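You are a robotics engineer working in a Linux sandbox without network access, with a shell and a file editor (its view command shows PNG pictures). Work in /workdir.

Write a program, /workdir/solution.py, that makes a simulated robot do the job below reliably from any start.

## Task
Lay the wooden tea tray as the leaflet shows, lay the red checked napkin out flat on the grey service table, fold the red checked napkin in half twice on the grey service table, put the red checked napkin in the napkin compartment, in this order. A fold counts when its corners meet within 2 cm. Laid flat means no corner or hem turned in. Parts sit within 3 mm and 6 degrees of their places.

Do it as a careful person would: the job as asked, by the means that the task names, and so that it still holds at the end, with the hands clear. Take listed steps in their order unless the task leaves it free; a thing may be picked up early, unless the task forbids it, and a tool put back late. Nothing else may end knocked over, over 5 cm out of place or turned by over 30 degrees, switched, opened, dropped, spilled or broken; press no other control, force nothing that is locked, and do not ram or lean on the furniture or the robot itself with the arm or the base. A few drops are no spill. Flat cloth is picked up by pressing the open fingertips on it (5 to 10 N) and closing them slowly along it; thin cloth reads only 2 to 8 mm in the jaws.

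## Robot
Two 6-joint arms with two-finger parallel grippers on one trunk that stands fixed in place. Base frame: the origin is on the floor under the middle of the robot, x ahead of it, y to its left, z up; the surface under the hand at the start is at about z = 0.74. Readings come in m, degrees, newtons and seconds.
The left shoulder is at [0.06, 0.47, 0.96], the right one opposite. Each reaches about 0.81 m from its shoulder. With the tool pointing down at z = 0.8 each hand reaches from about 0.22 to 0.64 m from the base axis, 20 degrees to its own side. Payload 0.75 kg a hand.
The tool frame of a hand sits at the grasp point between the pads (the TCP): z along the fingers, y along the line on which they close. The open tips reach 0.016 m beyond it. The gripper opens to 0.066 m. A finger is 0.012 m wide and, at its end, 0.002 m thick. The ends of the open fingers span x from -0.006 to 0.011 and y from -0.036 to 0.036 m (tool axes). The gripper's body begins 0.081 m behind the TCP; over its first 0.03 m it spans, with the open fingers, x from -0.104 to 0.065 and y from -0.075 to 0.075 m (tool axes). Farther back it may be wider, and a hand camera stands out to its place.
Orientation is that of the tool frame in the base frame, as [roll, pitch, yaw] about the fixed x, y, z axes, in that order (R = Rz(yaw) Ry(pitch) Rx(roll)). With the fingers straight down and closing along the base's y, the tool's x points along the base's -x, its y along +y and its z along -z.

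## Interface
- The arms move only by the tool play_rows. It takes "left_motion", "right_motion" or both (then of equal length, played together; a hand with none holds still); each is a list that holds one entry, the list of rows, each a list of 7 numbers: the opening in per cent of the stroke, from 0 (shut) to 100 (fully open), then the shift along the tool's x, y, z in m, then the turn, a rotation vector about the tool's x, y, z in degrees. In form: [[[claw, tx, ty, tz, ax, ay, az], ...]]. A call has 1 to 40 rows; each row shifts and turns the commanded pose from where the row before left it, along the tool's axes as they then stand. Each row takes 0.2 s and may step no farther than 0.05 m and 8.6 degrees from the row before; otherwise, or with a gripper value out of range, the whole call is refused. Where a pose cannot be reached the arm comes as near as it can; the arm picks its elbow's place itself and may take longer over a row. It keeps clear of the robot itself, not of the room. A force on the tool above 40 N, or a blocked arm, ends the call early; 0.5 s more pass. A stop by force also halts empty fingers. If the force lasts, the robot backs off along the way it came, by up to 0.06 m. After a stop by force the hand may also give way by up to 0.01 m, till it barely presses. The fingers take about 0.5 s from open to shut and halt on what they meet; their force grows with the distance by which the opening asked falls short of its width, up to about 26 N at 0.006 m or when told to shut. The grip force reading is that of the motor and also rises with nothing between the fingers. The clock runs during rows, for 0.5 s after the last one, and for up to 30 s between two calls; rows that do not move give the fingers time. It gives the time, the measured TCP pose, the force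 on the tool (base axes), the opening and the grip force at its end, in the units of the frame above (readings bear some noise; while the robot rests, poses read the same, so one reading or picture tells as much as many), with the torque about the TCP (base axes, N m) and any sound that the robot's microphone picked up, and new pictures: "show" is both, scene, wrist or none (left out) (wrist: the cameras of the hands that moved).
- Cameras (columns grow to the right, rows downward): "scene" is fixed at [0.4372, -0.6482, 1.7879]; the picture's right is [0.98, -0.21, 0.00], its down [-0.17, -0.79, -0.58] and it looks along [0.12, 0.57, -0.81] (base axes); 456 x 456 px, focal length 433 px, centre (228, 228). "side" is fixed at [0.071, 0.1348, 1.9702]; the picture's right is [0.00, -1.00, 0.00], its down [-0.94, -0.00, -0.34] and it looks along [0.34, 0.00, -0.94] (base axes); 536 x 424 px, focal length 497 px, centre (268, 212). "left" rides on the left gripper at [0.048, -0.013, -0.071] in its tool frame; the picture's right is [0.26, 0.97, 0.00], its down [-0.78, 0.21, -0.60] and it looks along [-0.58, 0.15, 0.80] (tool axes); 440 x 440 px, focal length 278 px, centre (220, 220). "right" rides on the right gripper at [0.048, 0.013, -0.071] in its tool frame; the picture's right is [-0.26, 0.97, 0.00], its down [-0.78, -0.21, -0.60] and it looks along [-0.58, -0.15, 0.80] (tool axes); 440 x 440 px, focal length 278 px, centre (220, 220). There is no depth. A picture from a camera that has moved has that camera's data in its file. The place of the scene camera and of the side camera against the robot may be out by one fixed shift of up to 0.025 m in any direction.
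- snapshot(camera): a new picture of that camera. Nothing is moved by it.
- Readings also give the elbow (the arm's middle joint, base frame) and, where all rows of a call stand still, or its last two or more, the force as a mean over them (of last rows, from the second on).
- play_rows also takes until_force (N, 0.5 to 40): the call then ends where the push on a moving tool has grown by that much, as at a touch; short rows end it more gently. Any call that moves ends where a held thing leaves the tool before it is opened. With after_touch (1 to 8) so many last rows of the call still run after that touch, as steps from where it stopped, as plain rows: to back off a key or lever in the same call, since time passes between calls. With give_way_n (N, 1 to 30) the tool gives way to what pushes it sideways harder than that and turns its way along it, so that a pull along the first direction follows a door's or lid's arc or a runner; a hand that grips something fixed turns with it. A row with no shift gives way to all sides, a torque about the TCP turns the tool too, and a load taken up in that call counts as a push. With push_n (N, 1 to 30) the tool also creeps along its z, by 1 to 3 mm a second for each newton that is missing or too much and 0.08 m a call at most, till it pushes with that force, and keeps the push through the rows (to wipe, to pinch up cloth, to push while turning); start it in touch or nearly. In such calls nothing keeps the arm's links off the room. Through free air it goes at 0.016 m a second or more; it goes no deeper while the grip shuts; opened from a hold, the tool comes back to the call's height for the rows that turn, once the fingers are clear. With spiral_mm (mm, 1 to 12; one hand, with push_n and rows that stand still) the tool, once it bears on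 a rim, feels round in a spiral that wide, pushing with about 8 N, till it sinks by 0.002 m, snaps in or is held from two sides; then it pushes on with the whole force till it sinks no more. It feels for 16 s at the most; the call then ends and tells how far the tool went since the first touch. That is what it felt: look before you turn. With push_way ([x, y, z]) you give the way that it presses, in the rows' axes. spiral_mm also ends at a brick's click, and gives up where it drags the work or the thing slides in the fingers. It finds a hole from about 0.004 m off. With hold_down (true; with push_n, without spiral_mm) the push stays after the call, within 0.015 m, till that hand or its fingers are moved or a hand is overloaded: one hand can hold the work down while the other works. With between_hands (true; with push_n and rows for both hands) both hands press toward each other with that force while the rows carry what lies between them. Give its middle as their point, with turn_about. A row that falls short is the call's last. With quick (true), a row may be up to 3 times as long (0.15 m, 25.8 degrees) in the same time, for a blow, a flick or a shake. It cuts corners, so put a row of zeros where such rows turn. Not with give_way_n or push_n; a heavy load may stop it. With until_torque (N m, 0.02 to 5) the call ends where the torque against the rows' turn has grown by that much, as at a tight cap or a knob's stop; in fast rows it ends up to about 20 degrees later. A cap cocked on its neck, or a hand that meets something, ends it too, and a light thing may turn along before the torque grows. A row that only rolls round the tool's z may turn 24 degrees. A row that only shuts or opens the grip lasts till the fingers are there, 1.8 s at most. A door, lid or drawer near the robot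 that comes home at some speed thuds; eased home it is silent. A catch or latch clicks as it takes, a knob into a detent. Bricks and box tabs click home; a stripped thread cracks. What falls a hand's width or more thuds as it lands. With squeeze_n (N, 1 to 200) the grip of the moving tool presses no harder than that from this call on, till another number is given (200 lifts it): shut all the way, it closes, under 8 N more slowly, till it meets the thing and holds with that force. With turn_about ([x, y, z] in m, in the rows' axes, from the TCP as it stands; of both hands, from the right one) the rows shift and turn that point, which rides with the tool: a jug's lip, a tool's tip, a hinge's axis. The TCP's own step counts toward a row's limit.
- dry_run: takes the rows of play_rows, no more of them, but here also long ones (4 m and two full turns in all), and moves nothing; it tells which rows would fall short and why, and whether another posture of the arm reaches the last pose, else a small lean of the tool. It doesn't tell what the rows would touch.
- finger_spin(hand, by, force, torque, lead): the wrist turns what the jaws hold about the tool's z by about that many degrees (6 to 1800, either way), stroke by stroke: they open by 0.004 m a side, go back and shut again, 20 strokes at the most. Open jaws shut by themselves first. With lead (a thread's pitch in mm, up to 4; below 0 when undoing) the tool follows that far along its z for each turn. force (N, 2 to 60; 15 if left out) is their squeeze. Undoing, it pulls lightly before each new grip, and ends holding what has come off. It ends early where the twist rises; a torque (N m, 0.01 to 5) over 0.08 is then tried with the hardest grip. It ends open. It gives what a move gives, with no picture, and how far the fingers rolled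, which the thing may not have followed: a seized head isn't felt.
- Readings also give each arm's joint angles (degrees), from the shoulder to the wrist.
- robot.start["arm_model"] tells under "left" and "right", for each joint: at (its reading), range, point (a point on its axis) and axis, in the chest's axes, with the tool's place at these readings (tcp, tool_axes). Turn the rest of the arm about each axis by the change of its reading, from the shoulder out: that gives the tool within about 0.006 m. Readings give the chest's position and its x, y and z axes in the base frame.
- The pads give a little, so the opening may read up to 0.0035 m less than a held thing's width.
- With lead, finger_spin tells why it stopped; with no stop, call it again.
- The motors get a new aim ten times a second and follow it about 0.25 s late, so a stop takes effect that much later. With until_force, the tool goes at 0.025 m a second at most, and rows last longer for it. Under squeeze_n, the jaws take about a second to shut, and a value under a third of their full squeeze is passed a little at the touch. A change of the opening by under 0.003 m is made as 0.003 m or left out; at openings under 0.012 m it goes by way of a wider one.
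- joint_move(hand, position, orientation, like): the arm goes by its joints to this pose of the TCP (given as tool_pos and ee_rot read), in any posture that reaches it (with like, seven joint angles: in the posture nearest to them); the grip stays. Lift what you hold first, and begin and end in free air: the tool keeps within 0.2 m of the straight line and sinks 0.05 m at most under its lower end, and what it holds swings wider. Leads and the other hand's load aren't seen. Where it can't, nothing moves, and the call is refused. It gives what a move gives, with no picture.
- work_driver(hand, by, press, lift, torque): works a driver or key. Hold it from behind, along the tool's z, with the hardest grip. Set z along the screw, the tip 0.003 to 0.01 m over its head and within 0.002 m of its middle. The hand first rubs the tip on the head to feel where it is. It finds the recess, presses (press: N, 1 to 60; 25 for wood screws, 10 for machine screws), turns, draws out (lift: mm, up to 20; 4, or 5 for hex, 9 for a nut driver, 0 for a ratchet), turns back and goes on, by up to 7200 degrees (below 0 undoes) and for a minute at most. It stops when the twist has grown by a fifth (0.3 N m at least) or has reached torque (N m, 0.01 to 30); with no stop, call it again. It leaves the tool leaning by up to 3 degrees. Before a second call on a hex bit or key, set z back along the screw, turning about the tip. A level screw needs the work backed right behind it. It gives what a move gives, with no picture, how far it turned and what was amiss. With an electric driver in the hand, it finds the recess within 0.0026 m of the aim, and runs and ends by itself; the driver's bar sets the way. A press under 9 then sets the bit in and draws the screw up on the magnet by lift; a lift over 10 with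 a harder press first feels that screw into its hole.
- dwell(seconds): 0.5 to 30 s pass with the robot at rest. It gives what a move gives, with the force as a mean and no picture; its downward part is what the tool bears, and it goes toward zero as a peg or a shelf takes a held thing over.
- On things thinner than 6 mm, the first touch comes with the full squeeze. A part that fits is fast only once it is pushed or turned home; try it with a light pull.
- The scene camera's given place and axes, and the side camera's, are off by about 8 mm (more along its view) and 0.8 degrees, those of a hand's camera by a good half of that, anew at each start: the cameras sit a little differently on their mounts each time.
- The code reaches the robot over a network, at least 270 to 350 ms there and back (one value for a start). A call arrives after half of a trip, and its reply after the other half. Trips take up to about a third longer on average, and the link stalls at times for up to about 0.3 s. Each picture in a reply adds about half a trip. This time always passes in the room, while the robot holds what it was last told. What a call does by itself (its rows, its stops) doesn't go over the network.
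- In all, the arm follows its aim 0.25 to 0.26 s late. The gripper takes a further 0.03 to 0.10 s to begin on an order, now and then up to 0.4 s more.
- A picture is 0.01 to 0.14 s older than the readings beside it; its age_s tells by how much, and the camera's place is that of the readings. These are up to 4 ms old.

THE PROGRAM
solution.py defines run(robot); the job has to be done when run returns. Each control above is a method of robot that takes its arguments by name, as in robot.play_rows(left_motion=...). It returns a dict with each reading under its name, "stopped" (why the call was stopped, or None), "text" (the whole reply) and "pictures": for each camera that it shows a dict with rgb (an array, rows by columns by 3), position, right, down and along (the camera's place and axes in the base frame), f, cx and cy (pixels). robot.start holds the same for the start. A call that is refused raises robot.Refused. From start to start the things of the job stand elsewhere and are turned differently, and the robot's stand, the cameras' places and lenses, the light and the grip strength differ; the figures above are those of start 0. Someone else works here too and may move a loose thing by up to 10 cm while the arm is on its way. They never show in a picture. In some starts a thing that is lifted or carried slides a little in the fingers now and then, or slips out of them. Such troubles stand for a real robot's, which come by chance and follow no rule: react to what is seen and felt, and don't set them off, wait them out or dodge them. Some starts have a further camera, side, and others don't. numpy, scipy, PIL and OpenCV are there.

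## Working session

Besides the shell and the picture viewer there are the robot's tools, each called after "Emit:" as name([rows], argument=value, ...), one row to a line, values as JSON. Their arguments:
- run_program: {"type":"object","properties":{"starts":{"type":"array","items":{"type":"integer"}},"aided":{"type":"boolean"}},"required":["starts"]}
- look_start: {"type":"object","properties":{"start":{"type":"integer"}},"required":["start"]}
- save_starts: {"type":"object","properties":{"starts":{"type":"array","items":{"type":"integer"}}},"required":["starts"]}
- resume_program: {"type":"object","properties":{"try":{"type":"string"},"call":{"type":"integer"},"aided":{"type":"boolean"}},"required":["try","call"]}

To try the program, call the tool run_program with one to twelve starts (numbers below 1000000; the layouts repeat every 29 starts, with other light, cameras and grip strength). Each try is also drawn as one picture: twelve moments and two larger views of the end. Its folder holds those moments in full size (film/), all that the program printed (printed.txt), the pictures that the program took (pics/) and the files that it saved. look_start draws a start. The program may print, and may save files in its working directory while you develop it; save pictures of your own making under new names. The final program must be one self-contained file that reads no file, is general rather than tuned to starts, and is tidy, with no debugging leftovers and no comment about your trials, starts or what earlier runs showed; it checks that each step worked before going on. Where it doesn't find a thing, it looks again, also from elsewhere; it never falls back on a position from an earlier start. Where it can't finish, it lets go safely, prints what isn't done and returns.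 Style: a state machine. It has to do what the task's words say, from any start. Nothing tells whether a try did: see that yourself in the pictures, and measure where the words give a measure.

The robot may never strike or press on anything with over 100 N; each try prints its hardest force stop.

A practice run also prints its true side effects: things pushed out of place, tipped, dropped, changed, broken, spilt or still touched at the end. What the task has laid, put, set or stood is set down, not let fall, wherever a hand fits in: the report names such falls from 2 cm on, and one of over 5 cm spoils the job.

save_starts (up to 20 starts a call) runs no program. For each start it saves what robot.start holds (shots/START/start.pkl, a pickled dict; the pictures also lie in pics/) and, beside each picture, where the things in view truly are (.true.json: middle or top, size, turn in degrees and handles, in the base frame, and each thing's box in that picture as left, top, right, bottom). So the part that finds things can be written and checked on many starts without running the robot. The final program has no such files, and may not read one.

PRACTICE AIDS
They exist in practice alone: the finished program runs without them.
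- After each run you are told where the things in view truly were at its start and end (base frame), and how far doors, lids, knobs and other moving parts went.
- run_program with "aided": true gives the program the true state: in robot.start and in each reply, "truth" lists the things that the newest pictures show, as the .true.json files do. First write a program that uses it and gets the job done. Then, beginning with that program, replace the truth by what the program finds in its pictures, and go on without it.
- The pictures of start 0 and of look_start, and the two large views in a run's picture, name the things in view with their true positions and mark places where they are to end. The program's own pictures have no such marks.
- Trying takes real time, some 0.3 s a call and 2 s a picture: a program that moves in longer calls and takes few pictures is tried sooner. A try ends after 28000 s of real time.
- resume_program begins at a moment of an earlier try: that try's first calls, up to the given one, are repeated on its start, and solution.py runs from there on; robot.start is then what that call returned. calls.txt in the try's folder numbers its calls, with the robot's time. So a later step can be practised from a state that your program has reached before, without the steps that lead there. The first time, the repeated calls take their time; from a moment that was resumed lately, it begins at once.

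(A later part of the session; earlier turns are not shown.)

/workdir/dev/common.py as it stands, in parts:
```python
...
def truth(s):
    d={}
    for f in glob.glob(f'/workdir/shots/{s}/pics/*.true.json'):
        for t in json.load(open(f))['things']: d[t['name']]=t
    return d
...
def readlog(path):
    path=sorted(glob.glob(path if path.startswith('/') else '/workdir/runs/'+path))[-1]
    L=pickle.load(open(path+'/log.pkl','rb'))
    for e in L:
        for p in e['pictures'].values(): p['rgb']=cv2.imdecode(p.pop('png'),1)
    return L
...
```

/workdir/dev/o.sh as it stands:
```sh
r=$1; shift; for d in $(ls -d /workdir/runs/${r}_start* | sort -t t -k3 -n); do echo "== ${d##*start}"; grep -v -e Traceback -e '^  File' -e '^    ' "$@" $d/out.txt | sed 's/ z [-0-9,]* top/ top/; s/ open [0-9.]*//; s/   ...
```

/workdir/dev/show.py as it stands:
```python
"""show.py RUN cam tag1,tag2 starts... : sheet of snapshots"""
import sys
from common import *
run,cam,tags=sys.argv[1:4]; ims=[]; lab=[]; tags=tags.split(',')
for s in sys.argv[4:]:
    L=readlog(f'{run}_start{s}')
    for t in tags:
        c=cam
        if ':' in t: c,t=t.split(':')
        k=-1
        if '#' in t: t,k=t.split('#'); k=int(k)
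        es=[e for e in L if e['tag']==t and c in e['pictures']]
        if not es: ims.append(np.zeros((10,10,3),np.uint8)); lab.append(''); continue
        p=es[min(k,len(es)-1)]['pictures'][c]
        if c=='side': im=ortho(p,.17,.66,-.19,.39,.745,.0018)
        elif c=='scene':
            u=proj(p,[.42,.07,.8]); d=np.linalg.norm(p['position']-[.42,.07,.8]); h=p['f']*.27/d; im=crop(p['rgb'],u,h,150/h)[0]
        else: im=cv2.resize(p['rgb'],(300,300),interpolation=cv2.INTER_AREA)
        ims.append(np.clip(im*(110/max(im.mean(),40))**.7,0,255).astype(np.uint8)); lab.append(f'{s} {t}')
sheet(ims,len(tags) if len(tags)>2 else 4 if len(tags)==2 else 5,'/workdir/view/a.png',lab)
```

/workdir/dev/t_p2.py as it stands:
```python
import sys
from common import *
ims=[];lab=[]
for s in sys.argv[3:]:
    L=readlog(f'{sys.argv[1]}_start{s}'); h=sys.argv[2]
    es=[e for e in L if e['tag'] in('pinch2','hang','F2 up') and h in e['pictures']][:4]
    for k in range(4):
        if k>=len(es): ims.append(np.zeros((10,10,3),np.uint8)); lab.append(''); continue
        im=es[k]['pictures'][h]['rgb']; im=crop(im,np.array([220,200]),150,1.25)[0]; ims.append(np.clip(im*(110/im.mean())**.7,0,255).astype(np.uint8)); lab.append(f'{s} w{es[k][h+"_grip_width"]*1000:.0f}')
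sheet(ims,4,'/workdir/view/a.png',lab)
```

```bash
cd /workdir; sh dev/o.sh 027 -e '^F2 lay' -e '  F1 geo' -e rolls -e '^C shut' | sed 's/ tray .*//; s/leans ([0-9, ]*) //'
```

```text
== 8
heel -0.0045 roll (5, 5) c 0.08
F1 done 0-3 -5,6 1-2 -1,6 top 15 w 217 220
 F2 strip 15 geo 0 2 land 1,1 seen 3,1 along 0,0 shut -1,2 w 21 40
hang 0-3 2,-9 1-2 1,-1 2-3 28,2 max 30 Z 10,17,8,8 top 171 w 21 38
F2 done 0-3 -8,-20 1-2 -5,-1 2-3 4,-12 max 22 Z 1,3,1,1 top 28 w
 take lean 6 reach 5 ['-1'] w 29 29
C lift 0-3 -6,-13 1-2 5,14 2-3 2,-9 max 30 Z 7,27,18,4 top 43 w 29
C turn 0-3 -2,-1 1-2 -1,-3 2-3 12,-6 max 31 Z 25,45,37,17 top 60 w 29
C low 0-3 -9,19 1-2 -1,3 2-3 11,-28 max 51 Z 7,20,10,6 top 40 w 29
C done 0-3 -10,20 1-2 1,-5 2-3 9,-28 max 57 Z 7,7,7,6 top 38 w
 in box -22,-12
== 9
heel -0.006 roll (5, 5) c 0.08
F1 done 0-3 -6,6 1-2 -2,6 top 15 w 224 220
 F2 strip 15 geo 0 1 land -1,0 seen 1,-2 along 0,0 shut -4,-1 w 16 36
hang 0-3 0,-5 1-2 0,3 2-3 28,8 max 32 Z 8,11,8,7 top 175 w 16 36
F2 done 0-3 2,-14 1-2 1,0 2-3 23,0 max 28 Z 4,15,8,0 top 38 w
 take lean 6 reach 4 ['1'] w 32 20
C lift 0-3 -14,-18 1-2 8,4 2-3 1,-4 max 29 Z 1,4,2,1 top 55 w 20
C turn 0-3 9,-7 1-2 7,2 2-3 5,-3 max 17 Z 1,13,3,2 top 66 w 20
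C low 0-3 -3,89 1-2 15,-35 2-3 40,-30 max 165 Z 14,7,7,6 top 47 w 20
C done 0-3 -3,88 1-2 13,-36 2-3 41,-32 max 166 Z 14,7,7,6 top 44 w
 in box -18,4
== 15
heel -0.0045 roll (5, 35) c 0.08
F1 done 0-3 -5,7 1-2 -2,7 top 15 w 221 218
 F2 strip 16 geo -3 1 land -2,2 0,0 seen 1,0 along 0,1 shut -1,1 w 16 26
hang 0-3 -3,8 1-2 -2,13 2-3 34,10 max 39 Z 7,10,11,9 top 175 w 16 22
F2 done 0-3 -9,-8 1-2 4,13 2-3 2,-11 max 18 Z 1,3,2,1 top 30 w
 take lean 6 reach 11 ['2'] w 35 29
C lift 0-3 9,-4 1-2 24,-3 2-3 -4,17 max 50 Z 1,36,45,2 top 45 w 29
C turn 0-3 20,2 1-2 22,0 2-3 0,31 max 73 Z 1,58,65,6 top 65 w 29
C low 0-3 -127,169 1-2 13,5 2-3 6,-48 max 257 Z 28,33,19,6 top 57 w 29
C done 0-3 -127,169 1-2 12,-2 2-3 6,-55 max 269 Z 28,7,7,6 top 57 w
 in box -11,13
== 17
heel -0.006 roll (5, 35) c 0.08
F1 done 0-3 -4,7 1-2 -2,7 top 15 w 224 224
 F2 strip 14 geo -1 4 land 0,-1 seen 4,-2 along -1,1 shut -2,-1 w 22 34
hang 0-3 0,-4 1-2 -1,-4 2-3 26,21 max 36 Z 16,20,20,16 top 186 w 22 34
 ! F2 lay0 36 ["right handan: row 3 (row 3: the arm would meet the robot's body; short by 0"]
F2 done 0-3 -5,-11 1-2 -1,-7 2-3 3,4 max 17 Z 1,3,3,1 top 29 w
 take lean 6 reach 7 ['-2'] w 17 17
C lift 0-3 -6,-10 1-2 2,-5 2-3 -6,-9 max 18 Z 1,11,3,1 top 47 w 17
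C turn 0-3 1,-11 1-2 12,-4 2-3 -36,-106 max 117 Z 1,32,4,1 top 63 w 17
C low 0-3 1,-11 1-2 23,-49 2-3 -35,-98 max 147 Z 7,7,7,7 top 50 w 17
C done 0-3 1,-11 1-2 24,-49 2-3 -35,-98 max 147 Z 7,7,7,7 top 50 w
 in box -20,27
== 21
heel -0.0045 roll (5, 5) c 0.055
F1 done 0-3 -5,6 1-2 -2,6 top 15 w 221 219
 F2 strip 15 geo -4 0 land 0,0 seen 1,-2 along -1,1 shut 0,0 w 16 0
lib.Trouble: no pinch
== 25
heel -0.006 roll (5, 5) c 0.055
F1 done 0-3 -5,8 1-2 0,7 top 15 w 222 222
 F2 strip 16 geo -7 -1 land 1,1 seen 3,1 along 2,1 shut 1,2 w 21 24
hang 0-3 -17,6 1-2 0,22 2-3 29,-7 max 48 Z 9,9,10,12 top 172 w 21 24
F2 done 0-3 -16,-7 1-2 5,19 2-3 11,-21 max 32 Z 1,1,1,1 top 37 w
 take lean 16 reach 20 ['0'] w 18 18
C lift 0-3 -16,-6 1-2 8,28 2-3 -2,-19 max 50 Z 1,43,26,1 top 43 w 18
C turn 0-3 -7,-15 1-2 13,-11 2-3 13,-130 max 153 Z 1,53,21,1 top 53 w 15
C low 0-3 -45,8 1-2 23,-22 2-3 -10,-160 max 200 Z 1,22,7,23 top 61 w 15
C done 0-3 -45,7 1-2 21,-19 2-3 -10,-159 max 195 Z 1,31,7,23 top 60 w
 in box -2,54
== 37
heel -0.0045 roll (5, 35) c 0.055
F1 done 0-3 -6,6 1-2 -2,7 top 15 w 224 218
 F2 strip 15 geo -2 3 land 0,3 0,-2 seen 1,-3 along 0,0 shut 0,-2 w 16 26
hang 0-3 -1,-5 1-2 3,-6 2-3 25,12 max 32 Z 9,16,11,10 top 177 w 16 22
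 ! F2 lay0 37 ["right handan: row 3 (row 3: the arm would meet the robot's body; short by 0"]
F2 done 0-3 -6,-11 1-2 -1,-6 2-3 4,0 max 15 Z 1,3,2,1 top 28 w
 take lean 6 reach 4 ['2'] w 22 22
C lift 0-3 8,-5 1-2 -13,8 2-3 13,12 max 60 Z 1,55,31,2 top 55 w 22
C turn 0-3 25,26 1-2 -9,12 2-3 24,-11 max 82 Z 1,79,58,3 top 79 w 22
C low 0-3 -64,148 1-2 -9,4 2-3 57,-35 max 220 Z 31,50,28,6 top 61 w 22
C done 0-3 -64,148 1-2 6,-10 2-3 53,-52 max 244 Z 31,12,10,7 top 61 w
 in box -21,4
== 38
heel -0.006 roll (5, 35) c 0.055
F1 done 0-3 -4,8 1-2 -6,9 top 15 w 221 224
 F2 strip 12 geo -2 4 land 0,0 seen 1,0 along 0,-1 shut -1,1 w 18 0
lib.Trouble: no pinch
== 44
heel -0.0045 roll (5, 5) c 0.04
F1 done 0-3 -3,7 1-2 -2,6 top 15 w 216 223
 F2 strip 15 geo -3 0 land -2,0 seen 1,-2 along 0,-1 shut -3,1 w 16 33
hang 0-3 -1,-1 1-2 7,6 2-3 9,5 max 21 Z 15,19,14,15 top 179 w 16 33
F2 done 0-3 1,-9 1-2 1,2 2-3 17,-3 max 25 Z 12,17,13,0 top 28 w
 take lean 8 reach 2 ['0'] w 37 27
C lift 0-3 -5,-8 1-2 2,3 2-3 -1,5 max 43 Z 2,41,39,26 top 41 w 27
C turn 0-3 2,30 1-2 1,4 2-3 1,4 max 61 Z 2,59,56,43 top 59 w 27
C low 0-3 -111,205 1-2 -1,-1 2-3 7,7 max 235 Z 39,33,29,12 top 61 w 27
C done 0-3 -114,205 1-2 -1,0 2-3 2,-7 max 244 Z 40,12,8,7 top 60 w
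 in box -9,10
== 46
heel -0.006 roll (5, 5) c 0.04
F1 done 0-3 -4,7 1-2 -2,7 top 15 w 221 219
 F2 strip 15 geo 0 4 land 1,-1 seen 3,-3 along 1,0 shut 0,1 w 17 23
hang 0-3 -1,-7 1-2 -1,-11 2-3 17,0 max 25 Z 6,24,12,12 top 180 w 17 22
F2 done 0-3 1,-17 1-2 4,-2 2-3 6,-8 max 17 Z 1,3,2,1 top 25 w
 take lean 14 reach 7 ['1'] w 16 16
C lift 0-3 0,-16 1-2 -7,-5 2-3 6,-9 max 26 Z 1,24,3,2 top 33 w 16
C turn 0-3 13,-9 1-2 26,-147 2-3 20,-8 max 167 Z 1,44,1,2 top 58 w 15
C low 0-3 16,-4 1-2 21,-249 2-3 20,-4 max 256 Z 1,9,2,1 top 56 w 15
C done 0-3 16,-4 1-2 21,-247 2-3 20,-4 max 254 Z 1,7,2,1 top 51 w
 in box -10,80
== 50
heel -0.0045 roll (5, 35) c 0.04
F1 done 0-3 -7,7 1-2 -5,6 top 16 w 220 218
 F2 strip 12 geo -3 0 land 0,-2 0,4 seen 1,1 along 1,0 shut -2,3 w 16 2
lib.Trouble: no pinch
== 54
heel -0.006 roll (5, 35) c 0.04
F1 done 0-3 -6,6 1-2 -1,7 top 16 w 216 221
 F2 strip 16 geo -6 -1 land 1,-2 seen 3,-3 along -1,0 shut -1,0 w 18 26
hang 0-3 2,-10 1-2 10,-7 2-3 19,3 max 30 Z 13,19,13,12 top 175 w 18 23
F2 done 0-3 -6,-20 1-2 -1,-3 2-3 2,-19 max 22 Z 1,1,1,1 top 34 w
 take lean 16 reach 11 ['1'] w 47 23
C lift 0-3 0,-16 1-2 -3,1 2-3 3,-16 max 23 Z 9,18,9,1 top 45 w 23
C turn 0-3 4,-4 1-2 -3,-4 2-3 8,-5 max 30 Z 30,40,32,12 top 70 w 23
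C low 0-3 -5,9 1-2 -1,-2 2-3 64,-161 max 185 Z 7,7,7,7 top 55 w 21
C done 0-3 -5,9 1-2 1,-16 2-3 65,-161 max 199 Z 7,7,7,7 top 55 w
 in box -7,49
```

```bash
cd /workdir/dev; python3 show.py 027 right "pinch2#-1,scene:hang,scene:F2 lay0,F2 off" 8 9 44 54 17
```

```text
(no output)
```

View /workdir/view/a.png

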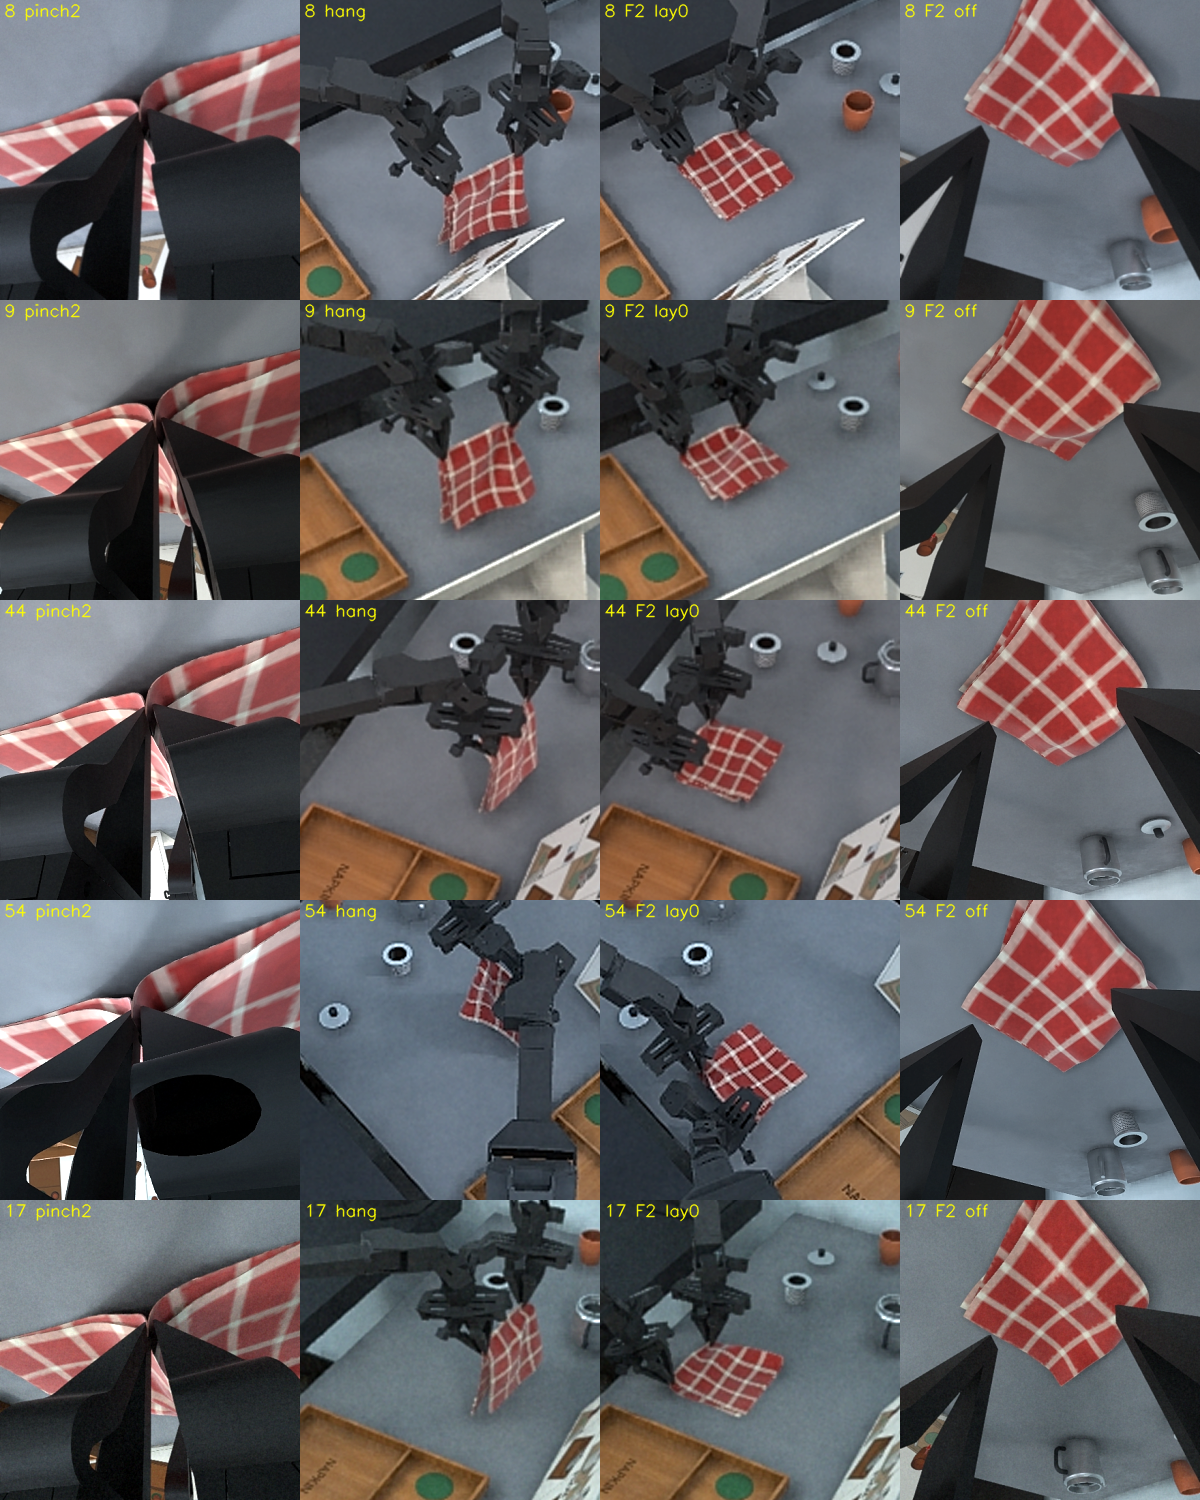

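```bash
cd /workdir; sh dev/o.sh 024 -e '^C low' -e '^C shut' -e '^C lift' -e '  F1 ' -e 'F1 low' -e 'in box' -e '^F2 lay' -e take | sed 's/ tray .*//; s/leans ([0-9, ]*) //; s/ top [0-9]*//' | cut -c1-100; cd dev; python3 - <<'E'
from common import *
for s in range(29):
    T=truth(s); n=T['red checked napkin']; C=np.array(n['own_corners']); t=T['wooden tea tray']['centre'] if 'centre' in T['wooden tea tray'] else None
    e=C[2]-C[1]+C[3]-C[0]
    print(s,np.round(C.mean(0)[:2],2),round(np.degrees(np.arctan2(e[1],e[0]))),np.round(t[:2],2),end=' | ')
E
```

```text
== 8
left (0.012, 8) comb 0 w 0.046 deeper 0 pin 0.02
F1 done 0-3 -8,4 1-2 -2,4 w 660 658
 F2 strip 12 land -3,0 3,0 shut 2,0 0,1 w 72 40 len 150
hang 0-3 -1,10 1-2 0,5 2-3 -30,-15 max 40 w 70 40
 ! F2 lay1 44 ['left hand n: row 2 (row 2: joint 2 at its end (1 is at the shoulder); short']
F2 done 0-3 2,17 1-2 -5,12 2-3 -13,-37 max 56 w 655 657
C done 0-3 -1,19 1-2 -5,14 2-3 -6,-41 max 60 w 655 660
== 9
left (0.006, 0) comb 0 w 0.046 deeper 0.003 pin 0.02
F1 done 0-3 -6,6 1-2 -4,7 w 656 656
 ! pinch2 18 stopped in row 5 (right hand): the held thing left the tool; the commanded pose []
 F2 strip 14 land 0,3 -2,1 shut -4,0 6,-1 w 16 0 len 139
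lib.Trouble: no pinch
== 15
left (0.012, 8) comb 0.022 w 0.046 deeper 0.003 pin 0.02
F1 done 0-3 -9,4 1-2 -3,4 w 659 656
 F2 strip 14 land -1,1 shut -3,-1 5,-1 w 16 22 len 140
hang 0-3 -1,16 1-2 0,-7 2-3 -30,0 max 38 w 16 22
F2 done 0-3 0,20 1-2 -10,-17 2-3 0,2 max 36 w 656 659
C done 0-3 -15,24 1-2 -8,-15 2-3 -1,2 max 37 w 656 659
== 17
left (0.006, 0) comb 0.022 w 0.046 deeper 0 pin 0.02
F1 done 0-3 -4,7 1-2 -2,7 w 658 661
 F2 strip 15 land 1,0 shut -1,0 -3,-1 w 17 0 len 152
lib.Trouble: no pinch
== 21
left (0.012, 8) comb 0 w 0.046 deeper 0.003 pin 0.026
F1 done 0-3 -12,6 1-2 -11,5 w 656 659
 ! pinch2 14 stopped in row 5 (right hand): the held thing left the tool; the commanded pose []
 F2 strip 6 land 0,1 shut -4,-1 2,3 w 16 3 len 140
lib.Trouble: no pinch
== 25
left (0.006, 0) comb 0 w 0.046 deeper 0.003 pin 0.026
F1 done 0-3 -4,7 1-2 -2,8 w 657 660
 F2 strip 15 land 1,2 shut -1,-2 6,0 w 9 21 len 135
hang 0-3 -10,8 1-2 -33,-11 2-3 -23,-20 max 65 w 9 21
F2 done 0-3 -21,17 1-2 -22,-72 2-3 -7,11 max 78 w 660 660
C done 0-3 -33,45 1-2 6,2 2-3 2,24 max 56 w 660 660
== 37
left (0.012, 8) comb 0.022 w 0.056 deeper 0 pin 0.026
F1 done 0-3 8,13 1-2 -3,13 w 656 659
 F2 strip 18 land 1,0 shut 2,-1 1,1 w 29 80 len 142
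hang 0-3 44,79 1-2 70,76 2-3 -33,-3 max 116 w 29 13
 ! F2 lay1 44 ['left hand n: row 3 (row 3: joint 2 at its end (1 is at the shoulder); short']
F2 done 0-3 -36,119 1-2 -58,111 2-3 2,8 max 132 w 659 656
C done 0-3 -40,122 1-2 -58,123 2-3 14,-13 max 149 w 659 659
== 38
left (0.006, 0) comb 0.022 w 0.056 deeper 0.003 pin 0.026
F1 done 0-3 -7,5 1-2 3,4 w 655 660
 F2 strip 16 land 1,1 shut -2,-2 5,-1 w 17 24 len 133
hang 0-3 -3,11 1-2 0,-12 2-3 -37,-10 max 48 w 17 22
 ! F2 lay1 43 ['left hand n: row 10 (row 10: the arm is stretched; short by 0.007 m and 0.0']
F2 done 0-3 1,8 1-2 -2,-20 2-3 -3,-17 max 45 w 659 660
C done 0-3 -11,6 1-2 -1,-15 2-3 -2,-12 max 34 w 659 658
== 44
left (0.012, 8) comb 0 w 0.056 deeper 0.003 pin 0.032
F1 done 0-3 -11,7 1-2 -9,5 w 655 655
 F2 strip 8 land 1,2 shut -1,0 4,2 w 24 21 len 137
hang 0-3 5,25 1-2 3,7 2-3 -22,15 max 32 w 24 21
F2 done 0-3 -2,23 1-2 -20,5 2-3 -1,14 max 28 w 660 657
C done 0-3 -2,24 1-2 -17,6 2-3 18,5 max 28 w 660 660
== 46
left (0.006, 0) comb 0 w 0.056 deeper 0 pin 0.032
F1 done 0-3 -5,7 1-2 -3,6 w 658 660
 F2 strip 14 land 1,-1 shut -2,-1 3,-2 w 16 17 len 148
hang 0-3 2,10 1-2 -5,-2 2-3 -36,-13 max 51 w 16 16
 ! F2 lay1 44 ['left hand n: row 3 (row 3: joint 2 at its end (1 is at the shoulder); short']
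F2 done 0-3 5,12 1-2 -4,-4 2-3 -14,-7 max 33 w 658 656
C done 0-3 1,13 1-2 1,-3 2-3 -4,-9 max 25 w 658 660
== 50
left (0.012, 8) comb 0.022 w 0.056 deeper 0.003 pin 0.032
F1 done 0-3 -5,9 1-2 -8,8 w 656 660
 F2 strip 8 land -2,-1 shut -4,3 2,5 w 16 40 len 137
hang 0-3 10,11 1-2 0,5 2-3 -13,-15 max 36 w 16 38
F2 done 0-3 0,12 1-2 -8,3 2-3 -4,-19 max 31 w 660 656
C done 0-3 -11,17 1-2 -1,3 2-3 0,-20 max 41 w 660 656
== 54
left (0.006, 0) comb 0.022 w 0.056 deeper 0.003 pin 0.032
F1 done 0-3 -5,5 1-2 -1,6 w 660 660
 F2 strip 15 land -1,1 shut -2,1 3,-1 w 81 23 len 138
hang 0-3 1,1 1-2 -19,-2 2-3 -8,-11 max 40 w 78 23
F2 done 0-3 18,0 1-2 -18,5 2-3 33,-17 max 37 w 655 658
C done 0-3 6,3 1-2 -19,1 2-3 35,-7 max 36 w 655 655
0 [0.43 0.05] -6 [ 0.44 -0.26] | 1 [0.41 0.01] 1 [ 0.44 -0.3 ] | 2 [0.41 0.01] 9 [ 0.39 -0.3 ] | 3 [0.46 0.03] -2 [ 0.49 -0.3 ] | 4 [0.37 0.02] 2 [ 0.39 -0.3 ] | 5 [0.43 0.05] 19 [ 0.44 -0.26] | 6 [0.38 0.06] -2 [ 0.44 -0.26] | 7 [0.43 0.04] 12 [ 0.39 -0.3 ] | 8 [0.43 0.08] 3 [ 0.39 -0.3 ] | 9 [0.43 0.07] 13 [ 0.44 -0.26] | 10 [ 0.38 -0.  ] 5 [ 0.39 -0.3 ] | 11 [0.42 0.08] -21 [ 0.39 -0.3 ] | 12 [0.39 0.09] -2 [ 0.39 -0.26] | 13 [0.44 0.05] 10 [ 0.39 -0.3 ] | 14 [0.38 0.09] 10 [ 0.44 -0.26] | 15 [0.46 0.07] 12 [ 0.44 -0.26] | 16 [0.44 0.08] 7 [ 0.39 -0.3 ] | 17 [0.41 0.11] 13 [ 0.44 -0.26] | 18 [0.39 0.07] -25 [ 0.44 -0.26] | 19 [0.45 0.03] 2 [ 0.44 -0.3 ] | 20 [0.39 0.  ] 9 [ 0.39 -0.3 ] | 21 [0.45 0.13] 2 [ 0.44 -0.26] | 22 [0.4  0.08] -4 [ 0.44 -0.26] | 23 [0.36 0.02] -9 [ 0.39 -0.3 ] | 24 [0.43 0.05] -18 [ 0.39 -0.3 ] | 25 [0.46 0.09] -12 [ 0.44 -0.26] | Traceback (most recent call last):
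  File "<stdin>", line 3, in <module>
KeyError: 'wooden tea tray'
```

```bash
cd /workdir/dev; python3 t_p2.py 027 right 21 38 50 17; python3 - <<'E'
from common import *
for s in (21,38,50,17,44):
    L=readlog(f'027_start{s}'); print(s)
    for e in L:
        if e['tag']=='pinch2' and e['call']=='play_rows': print('  ',len(e['kw']['right_motion'][0]) if 'right_motion' in e['kw'] else '-','push' if 'push_n' in e['kw'] else '    ',np.round(np.array(e['right_tool_pos'])*1000,1),np.round(e['right_ee_rot'],1),np.round(e['right_wrist_force'],1),round(e['right_grip_width']*1e3,1))
E
```

```text
21
   14      [306.1  -5.3 917.4] [-178.4   15.2 -175.5] [-2.7 -4.4 -0.2] 50.0
   8      [310.   54.4 811.7] [-178.4   14.9 -176.2] [0.1 0.5 1.2] 50.0
   3      [307.7  53.9 771. ] [-178.1   16.9 -177. ] [-0.7  0.6  2. ] 50.0
   -      [307.6  53.7 770.6] [-178.1   16.9 -177. ] [0.6 0.3 1.2] 50.0
   6      [308.2  52.1 754.4] [-178.    17.1 -176.8] [-0.3  0.3  5.7] 50.0
   3 push [308.3  52.3 754.4] [-178.    17.2 -176.8] [-2.1 -2.3  7.9] 50.2
   3 push [308.9  53.2 754.2] [-178.4   17.2 -176.9] [-1.   0.9 10.9] 50.2
   9 push [310.2  53.4 754.4] [-178.7   17.5 -177.1] [-0.2 -0.8  9.5] 0.0
   4      [308.2  51.  780.9] [-177.9   16.2 -177.2] [ 0.8  0.9 -2.7] 0.0
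38
   18      [300.4  -3.4 916.7] [179.7  13.3 177.1] [-2.2 -5.2 -0.7] 50.4
   8      [301.3  57.6 809.4] [179.7  13.4 176.5] [-1.7 -4.8  0.3] 50.4
   3      [303.3  60.6 773.7] [179.5  15.1 174.5] [-2.2 -6.4  1. ] 50.4
   2      [301.6  62.  769.6] [179.4  15.6 174.3] [1.2 2.  2.2] 50.4
   6      [300.   60.1 759.6] [179.4  15.2 174.3] [-2.  -2.5  9.9] 50.2
   3 push [300.   60.2 759.6] [179.4  15.3 174.3] [-1.3 -3.1  8.7] 50.2
   3 push [299.9  59.9 759.7] [179.7  15.2 174.2] [-2.9 -5.5  7.3] 50.5
   9 push [300.   61.  759.8] [-179.9   15.4  174.6] [1.4 7.1 8. ] 0.0
   4      [297.3  57.1 779. ] [-179.3   14.7  174.2] [ 2.2  7.7 -2.3] 0.0
50
   14      [304.3   1.4 915.6] [-178.5   15.4 -176.9] [-1.4 -4.6  0. ] 49.8
   8      [309.   59.6 813.2] [-178.    15.1 -177.3] [-0.7 -0.1  1.3] 49.8
   3      [305.2  58.8 769.4] [-178.1   17.  -177.8] [ 0.3 -0.6  1.4] 49.8
   2      [304.7  60.5 771.8] [-178.3   17.3 -178. ] [-0.9 -0.3 -0.9] 49.8
   7      [303.8  56.7 754. ] [-178.    16.7 -177.8] [-2.4 -5.1  5.8] 50.0
   3 push [304.   57.1 754. ] [-178.    16.7 -177.7] [-1.5 -4.8  6.3] 50.0
   2      [303.6  54.7 759.5] [-177.2   16.3 -177.5] [ 0.1  1.3 -2.6] 49.8
   2      [306.8  62.5 774.7] [-178.5   17.3 -178. ] [ 0.3  0.5 -1.8] 49.8
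   2      [305.7  61.9 771.1] [-178.5   17.2 -178. ] [-0.6  0.3  0.9] 49.8
   6      [303.5  60.  754.2] [-177.7   17.  -177.7] [-1.7 -6.6  2.4] 49.8
   3 push [303.9  60.6 754. ] [-177.7   17.2 -177.6] [-1.7 -5.3  7.1] 50.0
   3 push [304.9  63.2 754.3] [-178.4   17.5 -177.5] [0.3 0.5 8.9] 50.2
   9 push [305.4  62.2 753.7] [-178.7   17.3 -178.1] [-0.9 -2.5  7.4] 1.0
   4      [302.3  58.6 779.7] [-177.6   16.5 -179.5] [ 1.2  1.5 -2.9] 0.2
17
   14      [304.6   4.2 922. ] [179.5  18.  178.3] [-1.6 -3.7  0.5] 50.4
   8      [301.3  63.4 816.2] [179.6  17.7 178.4] [0.2 0.9 1.6] 50.4
   3      [299.9  68.7 772.8] [179.7  17.8 177.2] [-2.9 -5.5  1.1] 50.4
   2      [297.8  68.8 771.6] [179.3  17.3 177. ] [ 3.1  7.7 -2.6] 50.4
   6      [299.6  66.2 758.6] [179.7  17.6 177.4] [0.1 2.  6.4] 50.4
   3 push [299.6  66.2 758.5] [179.7  17.6 177.4] [0.2 0.7 7.3] 50.4
   3 push [299.7  66.2 758.5] [179.7  17.7 177.4] [-0.6  2.4  8.5] 50.4
   9 push [301.5  66.6 758.6] [179.9  17.8 177.3] [-1.  -2.6  6. ] 3.4
   4      [300.9  65.  784.4] [179.6  17.6 176.6] [ 2.8  7.7 -1.8] 3.4
44
   14      [300.5   2.9 916.3] [179.5  14.3 177.5] [-1.  -4.8  0.4] 50.3
   8      [305.1  61.2 812.3] [179.6  13.7 176.9] [-0.7  1.   1.3] 50.3
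   3      [305.5  60.1 769.1] [179.8  15.7 175.7] [1.  0.8 1. ] 50.3
   2      [305.1  60.2 768.1] [179.8  16.3 175.5] [ 3.1  6.3 -2. ] 50.3
   6      [303.2  60.6 760.9] [179.6  15.8 176.3] [-1.4 -4.7  7.8] 50.3
   3 push [303.3  60.7 760.8] [179.6  15.8 176.3] [-0.2 -3.5  8.3] 50.3
   9 push [304.1  62.1 761.1] [179.8  15.6 176.1] [-2.2 -5.4  7.6] 3.4
   3      [302.8  58.9 780.3] [-179.9   15.8  174.2] [ 0.9  2.  -1.6] 3.3
```

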